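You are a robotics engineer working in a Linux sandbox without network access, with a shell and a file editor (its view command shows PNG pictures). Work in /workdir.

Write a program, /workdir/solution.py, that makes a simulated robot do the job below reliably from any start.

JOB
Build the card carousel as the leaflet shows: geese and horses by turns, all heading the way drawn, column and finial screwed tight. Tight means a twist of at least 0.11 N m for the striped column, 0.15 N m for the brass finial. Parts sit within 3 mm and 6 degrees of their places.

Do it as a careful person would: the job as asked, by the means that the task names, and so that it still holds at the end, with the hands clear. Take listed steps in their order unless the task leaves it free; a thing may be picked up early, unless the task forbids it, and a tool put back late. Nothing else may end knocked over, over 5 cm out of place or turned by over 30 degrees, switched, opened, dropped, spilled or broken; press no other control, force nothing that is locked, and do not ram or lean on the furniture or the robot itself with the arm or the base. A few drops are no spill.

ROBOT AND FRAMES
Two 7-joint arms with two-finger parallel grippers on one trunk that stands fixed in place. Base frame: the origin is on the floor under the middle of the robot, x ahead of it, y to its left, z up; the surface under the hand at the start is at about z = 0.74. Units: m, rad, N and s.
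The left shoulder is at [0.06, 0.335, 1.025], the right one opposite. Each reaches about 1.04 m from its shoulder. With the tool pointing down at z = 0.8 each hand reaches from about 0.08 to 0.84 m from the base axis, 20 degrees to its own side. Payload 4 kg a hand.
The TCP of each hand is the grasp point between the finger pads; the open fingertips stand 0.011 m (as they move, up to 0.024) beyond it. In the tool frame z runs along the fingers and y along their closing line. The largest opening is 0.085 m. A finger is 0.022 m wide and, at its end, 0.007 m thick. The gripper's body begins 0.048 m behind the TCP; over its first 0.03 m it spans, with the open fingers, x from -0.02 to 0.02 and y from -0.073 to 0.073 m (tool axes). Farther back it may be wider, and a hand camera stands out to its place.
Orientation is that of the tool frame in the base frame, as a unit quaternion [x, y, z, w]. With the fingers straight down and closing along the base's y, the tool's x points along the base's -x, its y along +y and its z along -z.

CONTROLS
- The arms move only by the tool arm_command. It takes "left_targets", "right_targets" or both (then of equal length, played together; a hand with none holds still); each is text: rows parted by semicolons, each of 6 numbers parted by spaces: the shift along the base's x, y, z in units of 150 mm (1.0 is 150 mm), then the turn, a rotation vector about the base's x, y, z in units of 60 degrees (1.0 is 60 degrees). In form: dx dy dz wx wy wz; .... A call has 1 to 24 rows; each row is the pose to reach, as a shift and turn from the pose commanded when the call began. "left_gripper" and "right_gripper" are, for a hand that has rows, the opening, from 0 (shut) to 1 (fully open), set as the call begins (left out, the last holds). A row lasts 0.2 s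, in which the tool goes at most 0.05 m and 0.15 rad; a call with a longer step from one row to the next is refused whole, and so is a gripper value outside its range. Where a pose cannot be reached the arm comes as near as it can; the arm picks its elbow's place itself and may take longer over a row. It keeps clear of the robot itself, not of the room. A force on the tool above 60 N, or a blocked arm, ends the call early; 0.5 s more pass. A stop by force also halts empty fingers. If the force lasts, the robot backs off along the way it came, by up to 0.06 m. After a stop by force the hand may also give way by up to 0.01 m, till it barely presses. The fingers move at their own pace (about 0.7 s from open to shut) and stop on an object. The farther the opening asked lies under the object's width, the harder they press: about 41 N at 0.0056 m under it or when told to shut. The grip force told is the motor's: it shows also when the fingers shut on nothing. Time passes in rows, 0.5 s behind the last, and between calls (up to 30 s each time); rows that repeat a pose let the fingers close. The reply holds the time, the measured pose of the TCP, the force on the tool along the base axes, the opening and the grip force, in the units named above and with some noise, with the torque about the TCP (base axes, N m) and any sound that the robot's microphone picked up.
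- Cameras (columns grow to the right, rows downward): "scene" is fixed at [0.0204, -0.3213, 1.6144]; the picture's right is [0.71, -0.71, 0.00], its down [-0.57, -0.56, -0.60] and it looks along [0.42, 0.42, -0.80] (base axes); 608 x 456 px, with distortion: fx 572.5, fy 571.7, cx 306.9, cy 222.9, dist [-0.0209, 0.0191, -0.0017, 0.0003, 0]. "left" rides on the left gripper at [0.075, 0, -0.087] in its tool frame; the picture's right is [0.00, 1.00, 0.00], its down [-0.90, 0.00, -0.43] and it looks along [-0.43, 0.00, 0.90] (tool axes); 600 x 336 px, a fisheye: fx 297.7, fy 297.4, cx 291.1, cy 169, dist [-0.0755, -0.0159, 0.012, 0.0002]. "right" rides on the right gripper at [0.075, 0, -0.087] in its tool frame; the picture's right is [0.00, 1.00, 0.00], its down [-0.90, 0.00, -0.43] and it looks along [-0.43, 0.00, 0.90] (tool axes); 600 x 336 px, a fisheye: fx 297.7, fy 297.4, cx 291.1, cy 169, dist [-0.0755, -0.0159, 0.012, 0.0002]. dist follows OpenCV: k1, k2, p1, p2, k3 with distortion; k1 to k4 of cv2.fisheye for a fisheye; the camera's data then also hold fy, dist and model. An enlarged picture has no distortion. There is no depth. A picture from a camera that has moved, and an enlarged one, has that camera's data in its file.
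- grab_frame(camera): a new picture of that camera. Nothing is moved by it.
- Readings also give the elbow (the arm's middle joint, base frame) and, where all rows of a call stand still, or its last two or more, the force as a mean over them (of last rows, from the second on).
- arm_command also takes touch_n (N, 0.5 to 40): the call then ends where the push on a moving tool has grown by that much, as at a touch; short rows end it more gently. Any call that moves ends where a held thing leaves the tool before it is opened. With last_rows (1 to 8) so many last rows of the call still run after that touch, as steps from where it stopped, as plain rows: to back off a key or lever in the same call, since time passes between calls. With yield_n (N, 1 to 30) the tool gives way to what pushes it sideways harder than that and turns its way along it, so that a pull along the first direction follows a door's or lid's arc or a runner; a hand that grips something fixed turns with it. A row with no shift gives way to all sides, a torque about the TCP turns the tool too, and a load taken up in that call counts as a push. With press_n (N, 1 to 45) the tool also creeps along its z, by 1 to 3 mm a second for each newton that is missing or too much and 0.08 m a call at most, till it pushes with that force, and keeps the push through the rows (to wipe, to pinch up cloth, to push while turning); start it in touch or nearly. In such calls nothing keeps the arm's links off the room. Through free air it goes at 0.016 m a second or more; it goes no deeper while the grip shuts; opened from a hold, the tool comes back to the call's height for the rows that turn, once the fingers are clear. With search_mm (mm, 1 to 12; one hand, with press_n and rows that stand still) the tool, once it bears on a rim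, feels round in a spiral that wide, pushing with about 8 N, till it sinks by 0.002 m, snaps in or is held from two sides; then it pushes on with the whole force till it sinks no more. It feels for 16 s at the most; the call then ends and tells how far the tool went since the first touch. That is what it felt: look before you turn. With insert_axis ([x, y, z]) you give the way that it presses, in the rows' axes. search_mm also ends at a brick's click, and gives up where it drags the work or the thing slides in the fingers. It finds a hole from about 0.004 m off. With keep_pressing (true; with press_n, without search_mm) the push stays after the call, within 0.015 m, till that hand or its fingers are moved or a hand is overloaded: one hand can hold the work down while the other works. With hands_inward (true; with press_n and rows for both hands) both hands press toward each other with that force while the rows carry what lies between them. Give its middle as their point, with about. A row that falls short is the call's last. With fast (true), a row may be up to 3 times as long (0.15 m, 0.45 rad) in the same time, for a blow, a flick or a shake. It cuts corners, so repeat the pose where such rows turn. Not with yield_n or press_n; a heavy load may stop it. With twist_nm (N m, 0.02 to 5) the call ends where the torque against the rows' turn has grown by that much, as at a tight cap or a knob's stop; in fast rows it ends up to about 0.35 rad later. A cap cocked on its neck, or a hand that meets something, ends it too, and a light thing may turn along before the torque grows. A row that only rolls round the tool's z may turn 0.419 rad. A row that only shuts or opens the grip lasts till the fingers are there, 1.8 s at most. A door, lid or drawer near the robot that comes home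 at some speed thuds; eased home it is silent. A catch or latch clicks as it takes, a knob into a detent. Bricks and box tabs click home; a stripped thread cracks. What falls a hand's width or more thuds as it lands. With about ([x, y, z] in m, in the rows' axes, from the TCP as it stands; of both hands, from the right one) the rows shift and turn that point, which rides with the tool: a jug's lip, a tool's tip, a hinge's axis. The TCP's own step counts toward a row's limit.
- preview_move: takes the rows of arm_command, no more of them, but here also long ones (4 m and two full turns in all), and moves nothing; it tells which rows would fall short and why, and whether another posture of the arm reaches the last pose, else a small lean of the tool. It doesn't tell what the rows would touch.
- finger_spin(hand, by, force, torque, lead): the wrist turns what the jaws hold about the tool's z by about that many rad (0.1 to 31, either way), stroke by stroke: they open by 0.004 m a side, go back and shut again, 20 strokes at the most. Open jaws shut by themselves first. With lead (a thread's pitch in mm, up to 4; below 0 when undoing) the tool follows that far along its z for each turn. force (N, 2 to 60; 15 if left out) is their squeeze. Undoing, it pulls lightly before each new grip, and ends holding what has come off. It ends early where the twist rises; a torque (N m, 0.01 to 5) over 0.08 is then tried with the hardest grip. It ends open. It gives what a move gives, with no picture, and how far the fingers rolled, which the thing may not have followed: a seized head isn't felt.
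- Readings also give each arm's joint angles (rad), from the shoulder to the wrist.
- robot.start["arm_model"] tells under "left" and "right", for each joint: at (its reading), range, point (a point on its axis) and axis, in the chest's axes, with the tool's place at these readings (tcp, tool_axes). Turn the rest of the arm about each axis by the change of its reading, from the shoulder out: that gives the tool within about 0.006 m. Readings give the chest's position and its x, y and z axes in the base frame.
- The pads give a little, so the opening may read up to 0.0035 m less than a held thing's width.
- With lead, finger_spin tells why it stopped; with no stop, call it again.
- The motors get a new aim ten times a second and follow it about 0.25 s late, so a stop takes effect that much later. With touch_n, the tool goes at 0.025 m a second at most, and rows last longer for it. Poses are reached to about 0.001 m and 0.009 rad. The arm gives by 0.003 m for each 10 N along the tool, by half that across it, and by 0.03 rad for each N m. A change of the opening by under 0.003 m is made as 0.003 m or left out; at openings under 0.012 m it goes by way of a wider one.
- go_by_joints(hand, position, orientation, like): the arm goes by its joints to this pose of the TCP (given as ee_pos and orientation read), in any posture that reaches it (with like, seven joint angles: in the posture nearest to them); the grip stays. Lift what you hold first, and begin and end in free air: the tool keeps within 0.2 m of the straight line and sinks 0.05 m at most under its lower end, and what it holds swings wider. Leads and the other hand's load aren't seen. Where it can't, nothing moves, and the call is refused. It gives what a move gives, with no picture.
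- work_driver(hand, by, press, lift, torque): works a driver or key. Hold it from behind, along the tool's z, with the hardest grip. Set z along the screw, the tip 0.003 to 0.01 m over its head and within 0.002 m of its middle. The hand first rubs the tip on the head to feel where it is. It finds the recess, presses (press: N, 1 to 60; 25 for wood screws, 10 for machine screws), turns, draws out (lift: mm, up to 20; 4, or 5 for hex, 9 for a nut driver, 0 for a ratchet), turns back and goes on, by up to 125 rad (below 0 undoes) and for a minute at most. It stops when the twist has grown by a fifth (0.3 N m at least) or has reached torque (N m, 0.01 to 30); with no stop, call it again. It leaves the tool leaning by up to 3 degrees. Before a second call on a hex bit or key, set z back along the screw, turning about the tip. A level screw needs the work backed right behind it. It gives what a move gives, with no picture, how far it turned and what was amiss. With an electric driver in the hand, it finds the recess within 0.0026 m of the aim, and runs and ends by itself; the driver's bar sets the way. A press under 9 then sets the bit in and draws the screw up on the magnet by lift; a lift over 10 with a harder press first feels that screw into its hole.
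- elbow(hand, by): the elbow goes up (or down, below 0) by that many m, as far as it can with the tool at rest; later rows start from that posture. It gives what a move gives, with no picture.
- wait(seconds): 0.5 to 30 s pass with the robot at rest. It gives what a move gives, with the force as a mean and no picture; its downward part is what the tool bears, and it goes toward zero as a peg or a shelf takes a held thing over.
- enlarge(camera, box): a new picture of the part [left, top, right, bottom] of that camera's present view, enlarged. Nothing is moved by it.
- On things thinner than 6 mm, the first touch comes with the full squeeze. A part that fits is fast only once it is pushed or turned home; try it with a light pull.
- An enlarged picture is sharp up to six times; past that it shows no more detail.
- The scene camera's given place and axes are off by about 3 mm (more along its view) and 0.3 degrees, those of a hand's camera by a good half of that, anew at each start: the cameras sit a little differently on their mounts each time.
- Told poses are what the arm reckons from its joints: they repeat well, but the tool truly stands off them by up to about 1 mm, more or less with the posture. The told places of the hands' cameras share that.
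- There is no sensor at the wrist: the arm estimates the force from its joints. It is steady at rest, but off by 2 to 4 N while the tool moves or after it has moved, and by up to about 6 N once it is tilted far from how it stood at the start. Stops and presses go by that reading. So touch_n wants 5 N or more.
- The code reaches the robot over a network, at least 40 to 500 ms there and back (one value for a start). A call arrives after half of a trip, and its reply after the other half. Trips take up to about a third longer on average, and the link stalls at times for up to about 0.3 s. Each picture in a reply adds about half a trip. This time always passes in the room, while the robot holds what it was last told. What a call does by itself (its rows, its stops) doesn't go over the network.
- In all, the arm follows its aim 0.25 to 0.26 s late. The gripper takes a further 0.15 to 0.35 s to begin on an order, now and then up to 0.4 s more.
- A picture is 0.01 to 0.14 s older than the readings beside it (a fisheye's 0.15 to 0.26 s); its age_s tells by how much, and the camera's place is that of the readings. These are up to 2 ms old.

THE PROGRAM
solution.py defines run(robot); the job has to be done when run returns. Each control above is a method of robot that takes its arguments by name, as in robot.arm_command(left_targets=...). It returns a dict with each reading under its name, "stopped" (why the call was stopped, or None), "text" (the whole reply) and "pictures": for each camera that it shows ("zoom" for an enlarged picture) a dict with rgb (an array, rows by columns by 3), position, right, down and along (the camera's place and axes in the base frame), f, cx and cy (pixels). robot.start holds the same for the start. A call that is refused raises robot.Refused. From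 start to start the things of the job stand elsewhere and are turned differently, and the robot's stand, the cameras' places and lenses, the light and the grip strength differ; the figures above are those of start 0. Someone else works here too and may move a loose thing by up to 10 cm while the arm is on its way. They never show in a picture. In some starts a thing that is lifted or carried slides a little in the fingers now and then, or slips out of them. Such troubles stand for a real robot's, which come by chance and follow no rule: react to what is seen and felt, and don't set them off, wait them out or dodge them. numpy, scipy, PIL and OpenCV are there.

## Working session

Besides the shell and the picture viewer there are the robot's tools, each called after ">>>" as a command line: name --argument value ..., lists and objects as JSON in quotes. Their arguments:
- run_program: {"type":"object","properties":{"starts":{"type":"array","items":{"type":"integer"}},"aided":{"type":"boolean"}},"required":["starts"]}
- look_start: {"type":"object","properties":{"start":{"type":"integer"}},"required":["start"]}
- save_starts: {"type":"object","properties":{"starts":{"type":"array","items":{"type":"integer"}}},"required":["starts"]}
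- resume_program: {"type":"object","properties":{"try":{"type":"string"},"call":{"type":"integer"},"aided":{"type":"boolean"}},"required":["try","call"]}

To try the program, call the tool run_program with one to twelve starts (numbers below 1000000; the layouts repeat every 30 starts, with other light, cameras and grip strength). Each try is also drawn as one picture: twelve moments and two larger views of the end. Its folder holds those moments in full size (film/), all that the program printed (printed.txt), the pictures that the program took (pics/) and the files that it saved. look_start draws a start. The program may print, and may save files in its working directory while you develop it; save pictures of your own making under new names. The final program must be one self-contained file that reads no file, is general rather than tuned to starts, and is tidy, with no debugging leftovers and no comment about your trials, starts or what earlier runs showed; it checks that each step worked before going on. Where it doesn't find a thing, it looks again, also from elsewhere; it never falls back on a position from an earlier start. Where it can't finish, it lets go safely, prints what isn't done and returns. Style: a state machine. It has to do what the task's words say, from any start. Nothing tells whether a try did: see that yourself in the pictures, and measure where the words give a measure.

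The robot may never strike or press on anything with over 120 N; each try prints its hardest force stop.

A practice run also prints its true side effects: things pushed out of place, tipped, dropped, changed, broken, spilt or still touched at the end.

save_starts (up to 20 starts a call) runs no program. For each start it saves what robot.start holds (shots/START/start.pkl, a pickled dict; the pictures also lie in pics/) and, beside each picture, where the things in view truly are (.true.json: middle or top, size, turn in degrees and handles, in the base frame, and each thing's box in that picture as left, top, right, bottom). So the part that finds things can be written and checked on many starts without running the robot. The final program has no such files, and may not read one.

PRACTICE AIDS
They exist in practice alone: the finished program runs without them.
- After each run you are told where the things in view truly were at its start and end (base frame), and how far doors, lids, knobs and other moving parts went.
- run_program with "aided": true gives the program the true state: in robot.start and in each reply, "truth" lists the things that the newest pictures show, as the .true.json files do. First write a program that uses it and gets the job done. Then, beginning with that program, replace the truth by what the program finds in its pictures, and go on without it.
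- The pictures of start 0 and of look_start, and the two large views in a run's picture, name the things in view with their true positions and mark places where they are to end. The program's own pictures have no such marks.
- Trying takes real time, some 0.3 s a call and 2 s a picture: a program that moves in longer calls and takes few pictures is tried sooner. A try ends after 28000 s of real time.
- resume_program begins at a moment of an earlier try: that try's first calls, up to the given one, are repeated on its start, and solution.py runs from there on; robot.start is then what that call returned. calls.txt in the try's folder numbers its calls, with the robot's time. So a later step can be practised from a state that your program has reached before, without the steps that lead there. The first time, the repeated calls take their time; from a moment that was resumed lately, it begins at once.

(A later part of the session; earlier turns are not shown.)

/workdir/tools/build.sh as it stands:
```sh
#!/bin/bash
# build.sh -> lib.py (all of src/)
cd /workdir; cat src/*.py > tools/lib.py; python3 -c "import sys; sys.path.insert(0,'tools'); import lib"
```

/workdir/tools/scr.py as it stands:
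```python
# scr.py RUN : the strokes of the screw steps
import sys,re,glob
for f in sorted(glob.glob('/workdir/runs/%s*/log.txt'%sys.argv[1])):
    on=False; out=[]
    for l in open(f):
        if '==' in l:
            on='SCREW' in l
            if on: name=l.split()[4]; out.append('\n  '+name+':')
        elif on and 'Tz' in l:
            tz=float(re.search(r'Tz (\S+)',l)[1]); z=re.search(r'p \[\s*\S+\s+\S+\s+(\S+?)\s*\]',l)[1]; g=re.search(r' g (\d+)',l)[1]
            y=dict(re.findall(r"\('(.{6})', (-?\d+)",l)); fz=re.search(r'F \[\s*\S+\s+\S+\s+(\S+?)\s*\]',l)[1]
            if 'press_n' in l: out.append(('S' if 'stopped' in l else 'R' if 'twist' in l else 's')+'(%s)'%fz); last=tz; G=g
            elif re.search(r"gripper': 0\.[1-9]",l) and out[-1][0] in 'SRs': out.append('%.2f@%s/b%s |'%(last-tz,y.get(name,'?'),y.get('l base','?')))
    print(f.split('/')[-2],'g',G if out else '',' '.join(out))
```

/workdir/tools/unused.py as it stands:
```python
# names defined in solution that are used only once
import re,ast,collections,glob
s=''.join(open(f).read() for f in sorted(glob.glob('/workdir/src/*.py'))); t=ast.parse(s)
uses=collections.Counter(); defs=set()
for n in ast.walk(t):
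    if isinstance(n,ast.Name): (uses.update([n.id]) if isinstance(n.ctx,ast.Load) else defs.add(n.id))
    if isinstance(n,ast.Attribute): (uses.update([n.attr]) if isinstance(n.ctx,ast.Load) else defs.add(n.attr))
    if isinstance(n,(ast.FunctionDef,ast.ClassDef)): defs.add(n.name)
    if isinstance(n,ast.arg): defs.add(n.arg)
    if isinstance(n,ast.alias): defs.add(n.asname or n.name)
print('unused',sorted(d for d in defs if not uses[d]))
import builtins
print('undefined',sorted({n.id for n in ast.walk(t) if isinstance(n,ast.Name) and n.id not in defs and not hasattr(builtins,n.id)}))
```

```bash
cd /workdir && sed "s/[(),']//g" runs/068_start132/screw.txt | cut -c1-170 | head -60; python tools/scr.py 068; sed -n 1,12p runs/068_start132/log.txt | cut -c1-180
```

```text
269 [] [542.6  15.6 981.2] [ 1.1  1.1 -0.9]  [base [543 17 780] -90.0 0 lumn [543 17 869] 87.0 0] [0 0 0 0 0 0]
271 [] [543.8  17.4 962. ] [-0.1  0.8 -0.1]  [base [543 17 780] -90.0 0 lumn [543 17 869] 87.0 0] [0 0 0 0 0 0]
272 [touch_n] [542.8  16.1 893.5] [ 0.3  0.6 -0.8]  [base [543 17 780] -90.0 0 lumn [543 17 869] 87.0 0] [0 0 0 0 0 0]
273 [left_gripper] [542.6  16.2 894. ] [-0.1  1.3 -0.4]  [base [543 17 780] -90.0 0 lumn [543 17 869] 87.0 0] [0 0 0 0 0 0]
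274 [press_n] [544.5  15.4 893.2] [ 1.8 -0.6  4. ]  [base [545 15 780] -93.0 0 lumn [545 15 869] -101.0 0] [0 0 0 0 0 0]
275 [left_gripper] [544.5  15.4 893.1] [ 0.  -0.2  0.3]  [base [545 15 780] -93.0 0 lumn [545 15 869] -101.0 0] [0 0 0 0 0 0]
276 [] [542.8  15.5 890.9] [ 0.8  0.7 -0.1]  [base [545 15 780] -93.0 0 lumn [545 15 869] -101.0 0] [0 0 0 0 0 0]
277 [] [543.3  16.9 894.2] [0.2 1.8 0.2]  [base [545 15 780] -93.0 0 lumn [545 15 869] -101.0 0] [0 0 0 0 0 0]
278 [left_gripper] [543.9  16.1 894.6] [ 2.6 -0.2  2.7]  [base [544 15 781] -93.0 0 lumn [543 16 869] -101.0 0] [0 0 0 0 0 0]
279 [press_n] [544.4  15.1 893.9] [2.  0.6 1.5]  [base [543 15 780] -93.0 0 lumn [543 16 868] 177.0 0] [0 0 0 0 0 0]
280 [press_n] [544.3  14.9 893.8] [0.7 2.3 3.7]  [base [543 15 780] -93.0 0 lumn [543 15 868] 170.0 0] [0 0 0 0 0 0]
281 [press_n] [542.8  14.8 893.6] [-3.1  0.3  3.7]  [base [543 15 781] -93.0 0 lumn [544 15 868] 71.0 0] [0 0 0 0 0 0]
282 [left_gripper] [542.7  14.8 893.5] [ 0.   0.2 -0.2]  [base [543 15 780] -93.0 0 lumn [543 15 868] 71.0 0] [0 0 0 0 0 0]
283 [] [544.2  14.6 891.5] [0.9 0.3 0.2]  [base [543 15 780] -93.0 0 lumn [543 15 868] 71.0 0] [0 0 0 0 0 0]
284 [] [542.9  16.5 894. ] [1.3 1.1 0.7]  [base [543 15 780] -93.0 0 lumn [543 15 868] 71.0 0] [0 0 0 0 0 0]
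285 [left_gripper] [543.3  16.3 894.1] [ 2.9 -2.   1.5]  [base [543 16 781] -93.0 0 lumn [543 16 868] 71.0 0] [0 0 0 0 0 0]
286 [press_n] [543.1  15.8 892.9] [ 0.5 -1.2  3.8]  [base [543 16 780] -92.0 0 lumn [543 16 867] -117.0 0] [0 0 0 0 0 0]
287 [left_gripper] [543.   15.8 892.8] [ 1.2  0.7 -0.1]  [base [543 16 780] -92.0 0 lumn [543 16 867] -117.0 0] [0 0 0 0 0 0]
288 [] [543.6  16.6 891.7] [1.1 0.8 0.2]  [base [543 16 780] -92.0 0 lumn [543 16 867] -117.0 0] [0 0 0 0 0 0]
289 [] [543.5  16.8 893.7] [ 2.   0.2 -0.9]  [base [543 16 780] -92.0 0 lumn [543 16 867] -117.0 0] [0 0 0 0 0 0]
290 [left_gripper] [543.4  16.5 893.7] [ 1.5  0.9 -0.2]  [base [543 16 781] -92.0 0 lumn [543 16 867] -117.0 0] [0 0 0 0 0 0]
291 [press_n] [542.6  15.8 892.4] [-0.8 -0.6  3.3]  [base [543 16 780] -93.0 0 lumn [543 16 867] 55.0 0] [0 0 0 0 0 0]
292 [left_gripper] [542.7  16.7 890.3] [1.5 0.3 0.7]  [base [543 16 780] -93.0 0 lumn [543 16 867] 55.0 0] [0 0 0 0 0 0]
293 [] [542.6  16.1 889.3] [1.  0.2 0.3]  [base [543 16 780] -93.0 0 lumn [543 16 867] 55.0 0] [0 0 0 0 0 0]
294 [] [543.7  16.3 894.7] [ 1.3  0.8 -0.8]  [base [543 16 780] -93.0 0 lumn [543 16 867] 55.0 0] [0 0 0 0 0 0]
295 [left_gripper] [543.7  16.9 894.4] [-0.2  2.4  0.3]  [base [543 16 781] -93.0 0 lumn [543 16 867] 55.0 0] [0 0 0 0 0 0]
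296 [press_n] [542.5  15.1 893.3] [-2.6  0.   4.3]  [base [543 16 781] -93.0 0 lumn [543 16 866] -134.0 0] [0 0 0 0 0 0]
297 [left_gripper] [542.4  15.1 893.3] [1.  0.7 0.2]  [base [543 16 780] -93.0 0 lumn [543 16 866] -134.0 0] [0 0 0 0 0 0]
298 [] [543.4  16.4 891.1] [0.5 0.6 0.1]  [base [543 16 780] -93.0 0 lumn [543 16 866] -134.0 0] [0 0 0 0 0 0]
299 [] [543.6  16.4 894.2] [ 0.3  1.  -0.3]  [base [543 16 780] -93.0 0 lumn [543 16 866] -134.0 0] [0 0 0 0 0 0]
300 [left_gripper] [543.5  16.5 894.1] [-0.1  1.1  0. ]  [base [543 16 780] -93.0 0 lumn [543 16 866] -134.0 0] [0 0 0 0 0 0]
301 [press_n] [543.2  15.5 893.5] [-1.   0.5  3.6]  [base [543 16 780] -93.0 0 lumn [543 16 866] 99.0 0] [0 0 0 0 0 0]
302 [left_gripper] [543.6  17.  891.2] [ 0.4  1.2 -0.5]  [base [543 16 780] -93.0 0 lumn [543 16 866] 99.0 0] [0 0 0 0 0 0]
303 [] [543.5  17.3 891.1] [0.1 0.4 0.6]  [base [543 16 780] -93.0 0 lumn [543 16 866] 99.0 0] [0 0 0 0 0 0]
304 [] [543.   15.9 893.4] [ 0.3  1.8 -0.1]  [base [543 16 780] -93.0 0 lumn [543 16 866] 99.0 0] [0 0 0 0 0 0]
305 [left_gripper] [543.1  16.  894.4] [0.6 1.8 0.5]  [base [543 16 780] -93.0 0 lumn [543 16 866] 99.0 0] [0 0 0 0 0 0]
306 [press_n] [543.5  16.3 894.3] [1.8 0.9 0.7]  [base [544 16 780] -95.0 0 lumn [544 16 865] 83.0 0] [0 0 0 0 0 0]
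307 [press_n] [544.1  16.7 894.2] [0.8 1.8 3.3]  [base [544 17 780] -98.0 0 lumn [544 17 865] 79.0 0] [0 0 0 0 0 0]
308 [left_gripper] [543.6  16.4 891.8] [ 0.8  0.7 -0.3]  [base [544 17 780] -98.0 0 lumn [544 17 865] 79.0 0] [0 0 0 0 0 0]
309 [] [544.   16.4 891.4] [0.5 0.8 0.6]  [base [544 17 780] -98.0 0 lumn [544 17 865] 79.0 0] [0 0 0 0 0 0]
310 [] [542.5  16.3 893.9] [ 2.2  0.4 -0.3]  [base [544 17 780] -98.0 0 lumn [544 17 865] 79.0 0] [0 0 0 0 0 0]
311 [left_gripper] [543.   16.2 894.1] [ 3.6 -0.5  0.8]  [base [544 17 781] -98.0 0 lumn [543 17 866] 79.0 0] [0 0 0 0 0 0]
312 [press_n] [542.7  16.7 893.7] [1.1 1.  1.3]  [base [543 17 780] -100.0 0 lumn [543 17 865] 80.0 0] [0 0 0 0 0 0]
313 [press_n] [543.5  16.1 893.7] [-0.6  0.4  4.6]  [base [544 16 780] -103.0 0 lumn [544 16 865] 75.0 0] [0 0 0 0 0 0]
314 [left_gripper] [543.5  16.1 893.7] [0.4 0.  0.5]  [base [544 16 780] -103.0 0 lumn [544 16 865] 75.0 0] [0 0 0 0 0 0]
315 [left_gripper] [543.5  16.1 893.8] [0.3 0.  0.8]  [base [544 16 780] -103.0 0 lumn [544 16 865] 75.0 0] [0 0 0 0 0 0]
316 [] [543.6  16.7 893.6] [1.1 2.2 4.2]  [base [544 17 780] -105.0 0 lumn [544 17 865] 72.0 0] [0 0 0 0 0 0]
317 [left_gripper] [542.4  15.8 892. ] [0.2 0.5 0.2]  [base [544 17 780] -105.0 0 lumn [544 17 865] 72.0 0] [0 0 0 0 0 0]
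318 [] [542.7  16.8 978.3] [ 0.3  1.  -0.7]  [base [544 17 780] -105.0 0 lumn [544 17 865] 72.0 0] [0 0 0 0 0 0]
068_start132 g 28 
  column: R(4.) 0.01@-101/b-93 | S(1.5) s(3.7) R(3.7) 0.04@71/b-93 | R(3.8) 0.06@-117/b-92 | R(3.3) -0.27@55/b-93 | R(4.3) 0.00@-134/b-93 | R(3.6) 0.07@99/b-93 | S(0.7) s(3.3) 0.29@79/b-98 | S(1.3) s(4.6) 0.43@75/b-103 |
[268 0s] == SCREW column 2 t=339 previews 0
[270 4s]    f001_column_last_look sup 0.77 p [543.3  16.3 803. ] loc [ 0.6 -0.6  0. ] rot [ 0.  0. -0.] TRUE d[-0.  1.  1.] tilt 0 yaw 87.0 (est lean 0.0 yaw 45)
[272 7s]       l {'touch_n': 10} p [542.8  16.1 893.5] F [ 0.3  0.6 -0.8] Tz 0.26 w 41.6 g 0   [('l base', -90.0), ('column', 87.0), ('finial', 179.0)]
[273 9s]       l {'left_gripper': 0.0} p [542.6  16.2 894. ] F [-0.1  1.3 -0.4] Tz 0.28 w 30.1 g 27   [('l base', -90.0), ('column', 87.0), ('finial', 179.0)]
[274 19s]       l {'press_n': 4.0, 'twist_nm': 0.35} p [544.5  15.4 893.2] F [ 1.8 -0.6  4. ] Tz 0.18 w 30.1 g 28   [('l base', -93.0), ('column', -101.0), ('finial', 179.0)]
[275 21s]       l {'left_gripper': 0.49411764705882344} p [544.5  15.4 893.1] F [ 0.  -0.2  0.3] Tz 0.17 w 41.6 g 0   [('l base', -93.0), ('column', -101.0), ('finial', 179.0)]
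[278 25s]       l {'left_gripper': 0.0} p [543.9  16.1 894.6] F [ 2.6 -0.2  2.7] Tz 0.02 w 30.1 g 28   [('l base', -93.0), ('column', -101.0), ('finial', 179.0)]
[279 34s]       l {'press_n': 4.0, 'twist_nm': 0.35} p [544.4  15.1 893.9] F [2.  0.6 1.5] Tz 0.26 w 30.1 g 28 stopped in row 11 (left hand): the torque grew by the amount asked; t
[280 38s]       l {'press_n': 4.0} p [544.3  14.9 893.8] F [0.7 2.3 3.7] Tz 0.31 w 30.1 g 28   [('l base', -93.0), ('column', 170.0), ('finial', 179.0)]
[281 45s]       l {'press_n': 4.0, 'twist_nm': 0.35} p [542.8  14.8 893.6] F [-3.1  0.3  3.7] Tz 0.25 w 30.1 g 28   [('l base', -93.0), ('column', 71.0), ('finial', 179.0)]
[282 47s]       l {'left_gripper': 0.49411764705882344} p [542.7  14.8 893.5] F [ 0.   0.2 -0.2] Tz 0.21 w 41.6 g 0   [('l base', -93.0), ('column', 71.0), ('finial', 179.0)]
[285 52s]       l {'left_gripper': 0.0} p [543.3  16.3 894.1] F [ 2.9 -2.   1.5] Tz 0.26 w 29.2 g 28   [('l base', -93.0), ('column', 71.0), ('finial', 179.0)]
```

```bash
cd /workdir && wc -l src/*.py && ls runs | tail -20 && cat tools/sol.sh && python tools/unused.py; awk 'length>120' src/*.py | head
```

```text
   194 src/00_head.py
   266 src/10_vision.py
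   130 src/15_survey.py
   122 src/20_shapes.py
   260 src/25_kinds.py
   241 src/30_hand.py
   285 src/35_room.py
   260 src/40_plan.py
   223 src/45_eyes.py
   399 src/50_job.py
  2380 total
060_start99
061_start95
062_start95
063_start13
063_start95
064_start95
065_start130
065_start131
065_start132
065_start133
065_start137
065_start138
066_start139
066_start140
066_start141
066_start142
066_start143
066_start144
067_start144
068_start132
#!/bin/bash
# sol.sh ["RUN/state.pkl ..."] [stop expr] [statement on job j]  -> dev stub (the state is chosen by the start's number)
cd /workdir; bash tools/build.sh
cat > solution.py <<F
import sys,os; sys.path.insert(0,'/workdir/tools')
import devhook
from lib import *
def run(robot):
    devhook.G['stop']=lambda j: ${2:-sum(j.troubles.values())>0}
    start=os.getcwd().split('_start')[-1]
    states=['/workdir/runs/'+s for s in "$1".split() if '_start%s/'%start in s]
    j=devhook.make(robot,states[0] if states else None)
    ${3:-pass}
    j.run()
F
unused ['_', '__getitem__', '__init__', '__matmul__', '__post_init__', 'check', 'finish', 'look_over', 'mount', 'pick', 'relay', 'review', 'screw', 'turn_deck']
undefined ['refusal', 'trouble']
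```

```bash
cd /workdir && cat src/50_job.py
```

```text
# ---------------------------------------------------------------- the job

class State(Enum):
    SURVEY = auto()
    CALIBRATE = auto()
    FIND = auto()
    PICK = auto()
    RELAY = auto()
    MOUNT = auto()
    SCREW = auto()
    CHECK = auto()
    STRAIGHTEN = auto()
    TURN_DECK = auto()
    REVIEW = auto()
    LOOK_OVER = auto()
    RECOVER = auto()
    FINISH = auto()
    DONE = auto()


PROBES = millimetres((0, 0, 0), (0, 0, 0), (1.8, 0, 0), (-1.8, 0, 0),  # where to aim at a seat, miss after miss
                     (0, 1.3, 0), (0, -1.3, 0), (3.5, 0, 0), (-3.5, 0, 0))
STROKE, SNUG, PRESS = 188 * DEG, 8 * DEG, 4.0
TROUBLES_PER_STEP, RELAYS_PER_STEP, STRAIGHTENINGS_PER_PART, STROKES_PER_PART = 10, 10, 3, 40


class Job:
    def __init__(self, robot):
        self.link = Link(robot)
        self.hands = [Hand(self.link, side) for side in ("left", "right")]
        self.room = Room()
        self.pilot = Pilot(self.hands, self.room)
        self.planner = Planner(self.pilot)
        self.eyes = Eyes(self.planner)
        self.calibrated = self.reviewed = self.looked_over = False
        self.part = None  # the part of this step, once it is chosen
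        self.troubles, self.relays, self.misses, self.straightenings = Counter(), Counter(), Counter(), Counter()
        self.state = State.SURVEY

    @property
    def step(self):
        return len(STEPS) - len(self.room.to_do())

    def run(self):
        while self.state is not State.DONE:
            self.planner.doubt = 0.04 * self.troubles[self.step]
            try:
                self.state = getattr(self, self.state.name.lower())()
            except Trouble as trouble:
                print(f"{self.state.name}: {trouble}")
                self.troubles[self.step] += 1
                self.state = State.RECOVER if self.troubles[self.step] < TROUBLES_PER_STEP else State.FINISH

    def pending(self):
        """The state in which the job goes on."""
        if not self.calibrated:
            return State.CALIBRATE
        if self.room.load:
            return State.RELAY if self.room.load.taken_lying and not self.room.load.part.kind.foot else State.MOUNT
        self.part = self.part or next((part for part in self.room.mounted() if not part.checked), None)
        if self.part and self.part.mounted:
            return State.SCREW if self.part.kind.twist and not self.part.tight else State.CHECK
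        if not self.room.to_do():
            return State.FINISH if self.looked_over else State.LOOK_OVER
        return State.REVIEW if self.room.to_do()[0] is CANOPY and not self.reviewed else State.FIND

    # ------------------------------------------------------------ states

    def survey(self):
        """Looks over the whole table."""
        self.eyes.overlook()
        self.eyes.read_views(self.part)
        return self.pending()

    def calibrate(self):
        """Learns how each camera sits on its hand, and reads the survey anew with that."""
        for hand in self.hands:
            self.eyes.calibrate(hand)
        self.calibrated, self.room.mat, self.room.holders = True, None, []
        self.eyes.read_views(self.part)
        return State.FIND

    def find(self):
        """Takes a close look where the survey has spotted the next part, until it is found."""
        room = self.room
        if not self.part or not self.part.pose:
            self.part = min(room.loose(self.part.kind if self.part else room.to_do()[0]),
                            key=lambda part: level_distance(part.pose.p, room.carousel.p) if part.pose else np.inf)
        part = self.part
        while part.pose and not self.eyes.examine(part):
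            room.blanks.append(part.middle)
            part.pose = room.leads.pop(0) if room.leads else None
        if not part.pose:
            raise Trouble(f"the {part.kind.name} is not in sight")
        fell, room.leads, room.blanks, room.left_at = room.left_at is not None, [], [], None
        if fell and part.kind is CANOPY and level_distance(part.pose.p, room.carousel.p) > CANOPY_RADIUS:
            self.part = None
            return State.REVIEW
        return State.PICK

    def pick(self):
        """Takes the part with a grip that also suits its seat, or else a place on the way there."""
        part, kind, planner = self.part, self.part.kind, self.planner
        direct = (kind.foot or not part.lying) and planner.transfer(part, self.room.places(kind, part.lying))
        if not direct and kind in FIGURES and (not part.lying or self.relays[self.step] % 4):
            if planner.transfer(part, [(0.0, part.pose)]):
                return State.TURN_DECK
        plan = direct or planner.transfer(part, planner.way_stations(part))
        if not plan:
            raise Trouble(f"no hand can get at the {kind.name}")
        _, hand, grip = plan
        self.reach_for(hand, part, grip)
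        self.take_hold(hand, grip)
        load = self.room.load = Load(hand, part, grip, part.pose)
        closing = hand.pose.R[:, 1]
        load.place_at(part.pose.shifted(dot(hand.pose.p - part.middle, closing) * closing))
        if kind.foot and UPRIGHT < part.pose.lean < 10 * DEG:
            hand.move(load.pose().erect() @ load.grip.tool)  # or its foot would jam as it is drawn out
        on_axis_of_carousel = level_distance(part.pose.p, self.room.carousel.p) < 10 * MM
        self.rise(hand, (HOVER + (kind.mouth - part.pose.p[2] if on_axis_of_carousel else 0)) * EZ, 4 * MM)
        return State.MOUNT if direct else State.RELAY

    def relay(self):
        """Sets the part down so that the next grip is a better one."""
        load = self.room.load
        self.relays[self.step] += 1
        places = self.planner.way_stations(load.part) + [(5.0, load.source)]
        choice = self.planner.place(load.hand, load.part, load.grip, places)
        if not choice or self.relays[self.step] > RELAYS_PER_STEP:
            raise Trouble(f"the {load.part.kind.name} cannot be brought to its seat")
        self.set_down(choice[1])
        return State.FIND

    def mount(self):
        """Puts the part in the hand onto the carousel."""
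        room, load = self.room, self.room.load
        hand, part, kind = load.hand, load.part, load.part.kind
        choice = (self.planner.place(hand, part, load.grip, room.places(kind, load.taken_lying))
                  or self.planner.place(hand, part, load.grip, room.places(kind, True)))
        if not choice:
            return State.RELAY
        seat = room.carousel.inverse() @ choice[1]
        mouth, rest = (Pose(at_height(seat.p, z), seat.R) for z in (kind.mouth, kind.seat + kind.thread))
        self.eyes.sight(mouth)
        load.goal = room.carousel @ rest
        self.pilot.travel(hand, room.carousel @ mouth.shifted(HOVER * EZ) @ load.grip.tool)
        if kind.foot:
            self.eyes.measure_foot(mouth)
        else:
            self.eyes.measure_load()
        self.line_up(room.carousel @ mouth @ Pose(PROBES[self.misses[part] % len(PROBES)]))
        foot = self.lower_to(rest.p[2], lightly=bool(kind.foot))
        if foot.p[2] < (mouth.p[2] + rest.p[2]) / 2:
            if room.is_seat(kind, room.carousel @ rest):
                room.add_to_carousel(part, room.carousel @ rest)
            else:
                part.pose = room.left_at = room.carousel @ rest
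            self.let_go()
            return self.pending()
        on_rim = foot.p[2] < kind.mouth + 10 * MM
        if on_rim:
            load.place_at(Pose(at_height(foot.p, kind.mouth), foot.R))  # the rim tells the foot's true height
        self.rise(hand, HOVER * EZ, 4 * MM)
        self.misses[part] += 1
        if self.misses[part] % 4 == 0 or not on_rim:
            raise Trouble(f"the {kind.name} does not go into its seat")
        return State.MOUNT

    def screw(self):
        """Turns the part clockwise, stroke by stroke, until it is down its thread and feels tight.

        The twist is felt only roughly and the base may turn along, so one sign of tightness is not trusted alone.
        Signs are the stops and twists of the last strokes, and each quarter turn to spare.
        """
        part, kind = self.part, self.part.kind
        choice = self.planner.turning([part], -STROKE - 2 * SNUG)
        if not choice:
            raise Trouble(f"no hand can turn the {kind.name}")
        _, hand, _, grip = choice
        self.reach_for(hand, part, grip)
        start, signs = part.pose @ grip.tool, deque(maxlen=3)
        for _ in range(STROKES_PER_PART):
            ahead, last = kind.run_down - part.turned, kind.home - kind.run_down + 2 * DEG
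            turned, stops, twist = self.stroke(hand, grip, np.clip(ahead, last, STROKE), brisk=ahead > last)
            part.turned += turned
            signs.append(stops + sum(twist > share * kind.twist for share in (1.15, 2, 3)))
            spare = (part.turned - kind.home) / (90 * DEG)
            if spare > 0 and sum(signs) + int(spare) >= kind.signs:
                self.take_hold(hand, grip)
                hand.roll(-SNUG, 0.04)  # without the push, which relieves the thread
                hand.grip(grip.opening)
                part.pose, part.tight = Pose(at_height(self.room.carousel.p, kind.seat), part.pose.R), True
                self.clear_of(hand, part)
                return State.CHECK
            hand.roll(turned, 0.4)
            hand.move(start)
        raise Trouble(f"the {kind.name} does not get tight")

    def check(self):
        """Looks whether the part sits in its place."""
        part = self.part
        pose = self.eyes.inspect(part)
        if not pose or np.linalg.norm(pose.p - part.pose.p) > 2.5 * MM or pose.lean > 5.5 * DEG:
            if not part.tight:
                part.pose = self.room.left_at = pose or part.pose
                part.mounted = False
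            raise Trouble(f"the {part.kind.name} does not sit in its place")
        if part.kind in FIGURES and pose.lean > UPRIGHT and self.straightenings[part] < STRAIGHTENINGS_PER_PART:
            return State.STRAIGHTEN
        part.checked, self.part = True, None
        return self.pending()

    def straighten(self):
        """Pinches a figure that leans in its slot, which draws it upright."""
        self.straightenings[self.part] += 1
        self.lead_round([self.part], 0.0)
        return State.CHECK

    def turn_deck(self):
        """Turns the deck by one of its figures, to bring the free seats within reach."""
        self.relays[self.step] += 1
        to_the_robot = min((wrap(np.pi - bearing(place.p - self.room.carousel.p))
                            for _, place in self.room.places(self.part.kind, self.part.lying)), key=abs)
        angle = np.copysign(45 * DEG, to_the_robot)
        if self.relays[self.step] > RELAYS_PER_STEP or not self.lead_round(self.room.mounted(*FIGURES), angle):
            raise Trouble(f"no seat for the {self.part.kind.name} is within reach")
        return State.FIND

    def review(self):
        """Looks at all figures once more, before the canopy covers them."""
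        for part in self.eyes.doubtful_figures():
            part.checked = False
        self.reviewed = True
        return self.pending()

    def look_over(self):
        """Looks under the canopy whether all figures have stayed in their seats."""
        self.looked_over = True
        for part in self.eyes.missing_figures():
            part.checked = False
        return State.FINISH

    def recover(self):
        """Frees the hands, and has everything looked at anew."""
        load = self.room.load
        if load and not load.hand.holds(load.grip):
            over_its_goal = load.goal and level_distance(load.pose().p, load.goal.p) < 15 * MM
            load.part.pose, self.room.left_at, self.room.load = None, load.goal if over_its_goal else load.pose(), None
        for hand in self.hands:
            hand.settle()
            if hand.pose.p[2] < 1.0:
                if not self.room.load_of(hand) and hand.reading("grasp_force") > 5:
                    hand.grip(hand.width + 12 * MM)
                hand.shift(min(0.1, 1.02 - hand.pose.p[2]) * way_out(hand.pose), 0.012)
                hand.settle()
        return State.SURVEY

    def finish(self):
        """Puts down what is still held, clears the hands and tells what is not done."""
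        undone = [kind.name for kind in self.room.to_do()]
        letting_go = [self.recover, self.give_back, self.drop_gently] if undone else []
        for action in letting_go + [partial(self.pilot.park, hand) for hand in self.hands]:
            try:
                action()
            except Trouble as trouble:
                print(f"FINISH: {trouble}")
        print("Not done: " + ", ".join(undone) if undone else "The carousel is built.")
        return State.DONE

    # ------------------------------------------------------------ handling

    @staticmethod
    def rise(hand, by, step):
        stopped = hand.shift(by, step)
        if stopped:
            raise Trouble(f"the {hand.side} hand was stopped on its way up: {stopped}")

    def clear_of(self, hand, part):
        self.rise(hand, over(hand.pose, hand.width, part.top).p - hand.pose.p, 0.012)

    def reach_for(self, hand, part, grip):
        """Brings the open fingers round the part, after a last look from above."""
        self.pilot.travel(hand, over(part.pose @ grip.tool, grip.opening, part.top), grip.opening)
        self.eyes.last_look(hand, part)
        self.descend(hand, part, grip)

    def descend(self, hand, part, grip):
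        goal = part.pose @ grip.tool
        hand.move(over(goal, grip.opening, part.top, 6 * MM))
        if hand.shift(goal.p - hand.pose.p, 4 * MM, touch_n=10) and hand.pose.p[2] > goal.p[2] + 1.5 * MM:
            self.room.bumps.append(goal)
            raise Trouble(f"the fingers met something on their way down to the {part.kind.name}")

    def take_hold(self, hand, grip):
        hand.grip(0.0)
        if not hand.holds(grip):
            raise Trouble(f"the fingers did not close on the {self.part.kind.name}")

    def lead_round(self, figures, angle):
        """Pinches one of these figures upright and leads it round by the angle; returns whether one was in reach."""
        choice = self.planner.turning(figures, angle)
        if choice:
            _, hand, figure, grip = choice
            grip = replace(grip, opening=grip.opening + 7 * MM)
            self.pilot.travel(hand, over(figure.pose @ grip.tool, grip.opening, figure.top), grip.opening)
            self.eyes.locate_carousel(hand)
            self.descend(hand, figure, grip)
            self.take_hold(hand, grip)
            if angle:
                hand.roll(angle, 0.04, about=at_height(self.room.carousel.p - hand.pose.p, 0).tolist())
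                self.room.move_carousel(self.room.carousel.spun(angle))
            hand.grip(grip.opening)
            self.clear_of(hand, figure)
        return bool(choice)

    def line_up(self, mouth):
        """Brings the load's foot down to just above this pose, correcting its way as it goes."""
        load = self.room.load
        for _ in range(7):
            foot = load.pose(load.hand.glance().tool)
            off, height = at_height(mouth.p - foot.p, 0), foot.p[2] - mouth.p[2]
            if height < 4.5 * MM and np.linalg.norm(off) < 0.6 * MM:
                return
            askew = turn_vector(mouth.R @ foot.R.T)
            askew = askew if np.linalg.norm(askew) > 0.7 * DEG else np.zeros(3)
            move = off + ((2.5 if 4.5 * MM < height < 12 * MM else 8) * MM - height) * EZ
            row = np.append(move - np.cross(askew, foot.p - load.hand.pose.p), askew)
            if load.hand.send([row * k / 4 for k in (1, 2, 3, 4, 4)], touch_n=9):
                return

    def lower_to(self, z, lightly=False):
        """Lowers the load's foot to this height, or until it bears on something; returns the load's pose.

        Lightly, it ends a hair above that height: a push off the axis would rock the deck.
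        """
        load, aim = self.room.load, z + (0.6 if lightly else -4) * MM
        for force in (6, 8):
            load.hand.shift((aim - load.pose().p[2]) * EZ, 1.3 * MM, touch_n=force)
            if not load.hand.holds(load.grip):
                raise Trouble(f"the {load.part.kind.name} has left the fingers")
            if load.pose().p[2] < z + 2 * MM:
                break
        return load.pose()

    def stroke(self, hand, grip, angle, brisk):
        """Grips, turns clockwise and lets go; returns the turn, how often a twist stopped it, and the last twist.

        Pressing down keeps the base from turning along. A stop by twist turns the hand back a little,
        so a short slow turn follows it.
        """
        def turned():
            return wrap(midway - hand.pose.yaw) + angle / 2

        self.take_hold(hand, grip)
        midway, stops = hand.pose.yaw - angle / 2, 0
        step, limit = (0.16, 0.35) if brisk else (0.06, 0.25)
        while stops < 3 and turned() < angle - 2 * SNUG:
            if not hand.roll(turned() - angle, step, press_n=PRESS, twist_nm=limit):
                break
            hand.roll(-SNUG, 0.04, press_n=PRESS)
            stops += 1
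        loaded = hand.reading("ft_torque")[2]
        hand.grip(grip.opening)
        return turned(), stops, loaded - hand.reading("ft_torque")[2]

    def let_go(self):
        load, self.room.load = self.room.load, None
        load.hand.grip(load.grip.opening)
        self.clear_of(load.hand, load.part)

    def set_down(self, place):
        load = self.room.load
        self.pilot.travel(load.hand, place.shifted(HOVER * EZ) @ load.grip.tool)
        into_holder = load.part.kind.foot and not load.taken_lying
        if not into_holder:
            self.eyes.measure_load()
        self.line_up(place.shifted((TAB_LENGTH if into_holder else 3 * MM) * EZ))
        self.lower_to(place.p[2])
        load.part.pose = self.room.left_at = place
        self.let_go()

    def give_back(self):
        if self.room.load:
            self.set_down(self.room.load.source)

    def drop_gently(self):
        """Lowers a load that could not be given back onto whatever is below it, and lets go."""
        load = self.room.load
        if load:
            load.hand.settle()
            load.hand.shift(-self.room.over_floor(load.pose().point(load.part.kind.surface)) * EZ, 4 * MM, touch_n=6)
            load.part.pose = load.pose()
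            self.let_go()


def run(robot):
    Job(robot).run()
```

```bash
cd /workdir && cat tools/devhook.py && grep -n "def to_do" -A12 src/35_room.py
```

```text
# development wrapper: logs, overlays, resume.
import sys,os,pickle,time,glob,io
sys.path.insert(0,'/workdir/tools')
import lib
from lib import *
np.set_printoptions(precision=1,suppress=True,linewidth=200)
KINDS={k.name:k for k in [BASE]+STEPS}
G=dict(n=0,calls=0,job=None,truth={},t0=time.time(),pics=True,stop=None,previews=0,after=None)
def log(*a):
    with open('log.txt','a') as f: print('[%d %.0fs]'%(G['calls'],time.time()-G['t0']),*a,file=f)
class P(pickle.Pickler):
    def persistent_id(s,o):
        if isinstance(o,Kind): return ('kind',o.name)
        if G['job'] is not None and o is G['job'].link.robot: return ('robot',0)
class U(pickle.Unpickler):
    def persistent_load(s,i): return KINDS[i[1]] if i[0]=='kind' else s.robot
def load(path,robot=None):
    u=U(open(path,'rb')); u.robot=robot; return u.load()
def dump(o,path): P(open(path,'wb')).dump(o)
def draw(v,shape,pose):
    im=np.nan_to_num(getattr(v,'raw',v.rgb)).astype(float); im[np.isnan(v.rgb[...,0])]*=[.6,.6,1.5]
    im=(255*(im.clip(0,255)/255)**.75).astype(np.uint8)[...,::-1].copy()
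    for u in v.project(seen_outline(shape,pose,v)[:,0]): cv2.circle(im,tuple(int(x) for x in np.round(u*8).clip(-1e5,1e5)),9,(255,0,255),-1,cv2.LINE_AA,3)
    return im
def freeze(view):
    v=View.__new__(View); v.__dict__.update(view.__dict__); v.nan=np.packbits(np.isnan(v.rgb[...,0])); v.rgb=None; v.raw=cv2.imencode('.png',v.raw)[1]; return v
def truth_of(kind,near):
    T=[t for t in G.get('last',[]) if t['name'].split()[-1]==kind.name]
    return min(T,key=lambda t:np.linalg.norm(np.array(t['centre'])-near)) if T else None
def tstr(kind,pose):
    m=pose.point(kind.middle); t=truth_of(kind,m)
    return '' if not t else 'TRUE d%s tilt %s yaw %s (est lean %.1f yaw %.0f)'%(((np.array(t['centre'])-m)*1000).round(),t['tilt'],t['yaw'],pose.lean/DEG,pose.yaw/DEG)
def cur():
    j=G['job']; return j.part.kind if j.part else (j.room.to_do()+[FLAG])[0]
def install():
    call0,view0,find0=Link.call,View.__init__,lib.find
    def vinit(s,*a): view0(s,*a); s.raw=s.rgb.astype(np.uint8)
    def find(views,shape,guess,spans,frame=None,blank=None):
        p,s=find0(views,shape,guess,spans,frame,blank); G['n']+=1; who=sys._getframe(1).f_code.co_name; f=guess
        kind=cur(); name='f%03d_%s_%s'%(G['n'],kind.name,who)
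        log('  ',name,'sup %.2f'%s,'p',p.p*1000,'loc',(p.p-f.p)@f.R*1000,'rot',turn_vector(f.R.T@p.R)/DEG,tstr(kind,p) if shape is kind.shape or shape is kind.foot else '')
        if G['pics']:
            cv2.imwrite(name+'.jpg',np.hstack([draw(v,shape,p) for v in views]),[1,88])
            if who!='fit_freely': pickle.dump(([freeze(v) for v in views],f,p,spans,frame,G.get('last')),open(name+'.pkl','wb'))
        return p,s
    def call(s,control,**a):
        if control!='preview_move': G['calls']+=1
        else: G['previews']+=1
        r=call0(s,control,**a); j=G['job']
        if control=='preview_move':
            if 'fall short' in r['text']: log('      preview',sys._getframe(2).f_code.co_name,[l[:150] for l in r['text'].split('\n') if 'fall short' in l])
            return r
        if r.get('pictures'): G['last']=r.get('truth') or []
        for t in r.get('truth') or []: G['truth'].setdefault(t['name'],[]).append((G['calls'],t))
        side='left' if 'left_targets' in a else 'right' if 'right_targets' in a else a.get('hand')
        opts={k:v for k,v in a.items() if 'targets' not in k and k not in('position','orientation','like')}
        extra=[l for l in r['text'].split('\n') if l and not l.startswith(('t:','left_','right_','chest','left joints','right joints','stopped'))] if side else []
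        if side and (opts or r['stopped'] or extra):
            log('     ',side[0],opts,'p',np.array(r[side+'_ee_pos'])*1000,'F',np.array(r[side+'_ft_force']),'Tz %.2f'%r[side+'_ft_torque'][2],'w %.1f g %.0f'%(r[side+'_width']*1000,r[side+'_grasp_force']),(r['stopped'] or '')[:90],[e[:140] for e in extra] or '',[(t['name'][-6:],t['yaw']) for t in r.get('truth') or [] if t['name'][-4:] in('nial','base','lumn')] if j.state is State.SCREW else '')
        if side and j.state is State.SCREW and r.get('truth'):
            with open('screw.txt','a') as f: print(G['calls'],list(opts)[:1],np.array(r[side+'_ee_pos'])*1000,np.array(r[side+'_ft_force']),'lean %.1f'%(np.pi-j.hands[side=='right'].pose.lean)if 0 else '',[(t['name'][-4:],[round(c*1000) for c in t['centre']],t['yaw'],t['tilt']) for t in r['truth'] if t['name'][-4:] in('base','lumn') or (t['name'][-4:]=='nial' and cur().name=='finial')],[t['tilt'] for t in r['truth'] if t['name'][-4:] in('oose','orse')],file=f)
        if side and (r[side+'_joint angles'][5]<.15 or control=='go_by_joints'): log('      JOINTS',side,control,np.round(r[side+'_joint angles'],2).tolist())
        if control=='grab_frame' and j.room.load and j.room.load.hand.side==a['camera']:
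            ld=j.room.load; v=View(r['pictures'][a['camera']],ld.hand.mount_error)
            log('      glance foot',(ld.pose(v.tool).p*1000).round(2).tolist())
        if G['after']: G['after'](j,control,a,r)
        return r
    lib.find,Link.call,View.__init__=find,call,vinit
    for st in State:
        if st is State.DONE: continue
        def wrapped(s,f=getattr(Job,st.name.lower()),st=st):
            if s.state is not st: return f(s)
            log('==',st.name,cur().name,s.step,'t=%.0f'%s.link.readings['t'],'previews',G['previews'])
            if st in (State.FIND,State.FINISH) and s.step and G['truth']:
                T=[t for L in G['truth'].values() for c,t in L if c>G['calls']-8]; T={(t['name'],round(bearing(np.array(t['centre'])-s.room.carousel.p)*3/np.pi+.01)*(t['name'][9:12]!='dec')):t for t in T}
                log('   truth',[(t['name'][9:12],round(t['centre'][2]*1000),t['tilt']) for t in T.values() if t['name'][9:12] in('goo','hor','dec') and level_distance(t['centre'],s.room.carousel.p)<.07])
            if G['stop'] and G['stop'](s): return State.DONE
            views=s.eyes.views; s.eyes.views=[] if s.calibrated else views; rd=s.link.readings; s.link.readings=None
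            G['dump']=(G['calls'],G['previews'])
            dump(s,'state_%04d.pkl'%(G['calls']+G['previews'])); s.eyes.views=views; s.link.readings=rd
            try: return f(s)
            except Trouble as t: log('!! TROUBLE',t); raise
        setattr(Job,st.name.lower(),wrapped)
    rv=Eyes.read_views
    def read_views(s,*a):
        j=G['job']
        if G['pics']: pickle.dump([(h.side,v.raw,{k:x for k,x in v.__dict__.items() if k not in('rgb','raw')}) for h,v in s.views],open('views%d.pkl'%s.surveys,'wb'))
        if sum(j.troubles.values()):
            T={(t['name'],tuple(t['centre'])):t for L in G['truth'].values() for c,t in L if c>G['calls']-26}; pickle.dump(list(T.values()),open('truth%d.pkl'%s.surveys,'wb'))
            log('   TRUTH',[(t['centre'],t['yaw'],t['tilt']) for t in T.values() if t['name'].endswith(cur().name)])
        rv(s,*a); log('   mat',s.room.mat.p*1000,round(s.room.mat.yaw/DEG),'leaflet',s.room.leaflet.p*1000,round(s.room.leaflet.yaw/DEG),'; '.join('%s %s'%(p.kind.name,(p.middle*1000).round() if p.pose else None) for p in s.room.parts if not p.mounted or p.kind is BASE))
    Eyes.read_views=read_views
    tr=Planner.transfer
    def transfer(s,part,places):
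        r=tr(s,part,places)
        if r: t=part.pose@r[2].tool; log('   plan %.2f w%.0f o%.0f'%(r[0],r[2].width*1000,r[2].opening*1000),r[1].side,'z',t.R[:,2].round(2).tolist(),'x',t.R[:,0].round(2).tolist())
        return r
    Planner.transfer=transfer
install()
def make(robot,state=None):
    G.update(n=0,calls=0,previews=0,truth={},t0=time.time())
    if state:
        job=load(state,robot); job.link.readings=robot.start; G['calls']=int(state[-8:-4])
    else: job=Job(robot)
    G['job']=job
    if 't' not in robot.start or 'left_ee_pos' not in robot.start: job.link.call('wait',seconds=0.5)
    return job
def run(robot,state=None): make(robot,state).run()
def inject(plans):
    "opens the fingers once, at a random moment of carrying, in the given steps"
    start=int(os.getcwd().split('_start')[-1]); rnd=np.random.default_rng(start); todo={k:rnd.integers(0,4) for k in plans.get(start,[])}; send0=Hand.send
    def send(s,rows,**o):
        j=G['job']; load=j.room.load_of(s)
        if load and not o and len(rows)>2 and j.state in(State.MOUNT,State.RELAY) and j.step in todo and sys._getframe(1).f_code.co_name=='follow':
            todo[j.step]-=1
            if todo[j.step]<0:
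                del todo[j.step]; k=int(rnd.integers(1,len(rows))); send0(s,rows[:k]); log('DROP',load.part.kind.name,load.pose().p*1000)
                more=[np.append(r[:3]-rows[k-1][:3],np.zeros(3)) for r in rows[k:k+3]]
                send0(s,more,**{s.side+'_gripper':load.grip.opening/FULL_OPENING}); s.shift(.02*way_out(s.pose)); s.grip(0)
                return 'the held thing left the tool (injected)'
        return send0(s,rows,**o)
    Hand.send=send
106:    def to_do(self):
107-        """The kinds of the parts that are not yet in their places, in the leaflet's order."""
108-        return [part.kind for part in self.parts if not part.checked]
109-
110-    def load_of(self, hand):
111-        return self.load if self.load and self.load.hand is hand else None
112-
113-    def add_to_carousel(self, part, pose):
114-        part.pose, part.mounted = pose, True
115-        if part.kind is DECK:
116-            self.carousel = Pose(self.carousel.p, pose.R)
117-
118-    def move_carousel(self, pose):
```

```bash
cd /workdir && grep -n "== \|TROUBLE" runs/065_start132/log.txt | awk '{print}' | sed -n 1,140p | cut -c1-150
```

```text
1:[0 0s] == SURVEY washer 0 t=0 previews 0
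3:[20 36s] == CALIBRATE washer 0 t=36 previews 18
19:[47 91s] == FIND washer 0 t=102 previews 44
22:[52 103s] == PICK washer 0 t=120 previews 48
28:[59 115s] == MOUNT washer 0 t=134 previews 51
44:[77 144s] == CHECK washer 0 t=159 previews 55
48:[83 154s] == FIND deck 1 t=171 previews 59
52:[88 164s] == PICK deck 1 t=182 previews 64
57:[95 175s] == MOUNT deck 1 t=201 previews 68
69:[109 200s] == CHECK deck 1 t=224 previews 72
73:[115 211s] == FIND column 2 t=238 previews 76
77:[120 224s] == PICK column 2 t=254 previews 81
83:[128 238s] == RELAY column 2 t=276 previews 84
101:[148 264s] == FIND column 2 t=302 previews 86
106:[152 271s] == PICK column 2 t=308 previews 90
111:[158 280s] == MOUNT column 2 t=322 previews 93
122:[171 300s] == SCREW column 2 t=339 previews 97
167:[241 486s] == CHECK column 2 t=496 previews 99
171:[247 497s] == FIND goose 3 t=510 previews 103
175:[252 508s] == PICK goose 3 t=524 previews 107
181:[260 521s] == MOUNT goose 3 t=545 previews 111
192:[272 540s] == CHECK goose 3 t=560 previews 115
196:[279 558s] == FIND goose 4 t=583 previews 119
200:[285 572s] == PICK goose 4 t=603 previews 123
205:[291 582s] == MOUNT goose 4 t=618 previews 126
216:[306 613s] == CHECK goose 4 t=644 previews 130
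220:[315 631s] == STRAIGHTEN goose 4 t=667 previews 135
226:[326 650s] == CHECK goose 4 t=694 previews 138
230:[335 668s] == STRAIGHTEN goose 4 t=717 previews 143
235:[345 690s] == CHECK goose 4 t=745 previews 146
239:[354 709s] == STRAIGHTEN goose 4 t=768 previews 151
246:[365 732s] == CHECK goose 4 t=799 previews 154
250:[374 752s] == FIND goose 5 t=822 previews 159
254:[381 771s] == PICK goose 5 t=848 previews 164
260:[388 782s] == MOUNT goose 5 t=863 previews 167
271:[403 817s] == CHECK goose 5 t=888 previews 171
275:[409 834s] == FIND horse 6 t=904 previews 175
279:[414 847s] == PICK horse 6 t=920 previews 179
284:[420 857s] == MOUNT horse 6 t=935 previews 182
295:[434 885s] == CHECK horse 6 t=955 previews 186
299:[441 907s] == FIND horse 7 t=978 previews 190
303:[447 922s] == PICK horse 7 t=999 previews 194
308:[453 934s] == MOUNT horse 7 t=1015 previews 197
319:[468 963s] == CHECK horse 7 t=1036 previews 201
323:[474 979s] == FIND horse 8 t=1052 previews 205
328:[478 992s] == PICK horse 8 t=1063 previews 209
333:[484 1004s] == MOUNT horse 8 t=1078 previews 212
344:[499 1035s] == CHECK horse 8 t=1103 previews 216
348:[508 1053s] == REVIEW canopy 9 t=1122 previews 220
356:[514 1070s] == CHECK goose 8 t=1140 previews 224
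360:[521 1091s] == FIND canopy 9 t=1165 previews 229
364:[525 1097s] == PICK canopy 9 t=1173 previews 233
370:[532 1106s] == MOUNT canopy 9 t=1184 previews 236
382:[548 1142s] == CHECK canopy 9 t=1213 previews 240
386:[554 1153s] == FIND finial 10 t=1228 previews 244
391:[561 1161s] == PICK finial 10 t=1239 previews 248
396:[567 1171s] == MOUNT finial 10 t=1250 previews 251
407:[580 1194s] == SCREW finial 10 t=1268 previews 255
442:[633 1420s] == CHECK finial 10 t=1394 previews 257
446:[639 1430s] == FIND flag 11 t=1407 previews 261
456:[644 1443s] == PICK flag 11 t=1420 previews 266
462:[652 1458s] == MOUNT flag 11 t=1441 previews 269
474:[666 1474s] == CHECK flag 11 t=1458 previews 273
478:[673 1487s] == LOOK_OVER flag 12 t=1479 previews 277
494:[689 1547s] == FINISH flag 12 t=1510 previews 290
```

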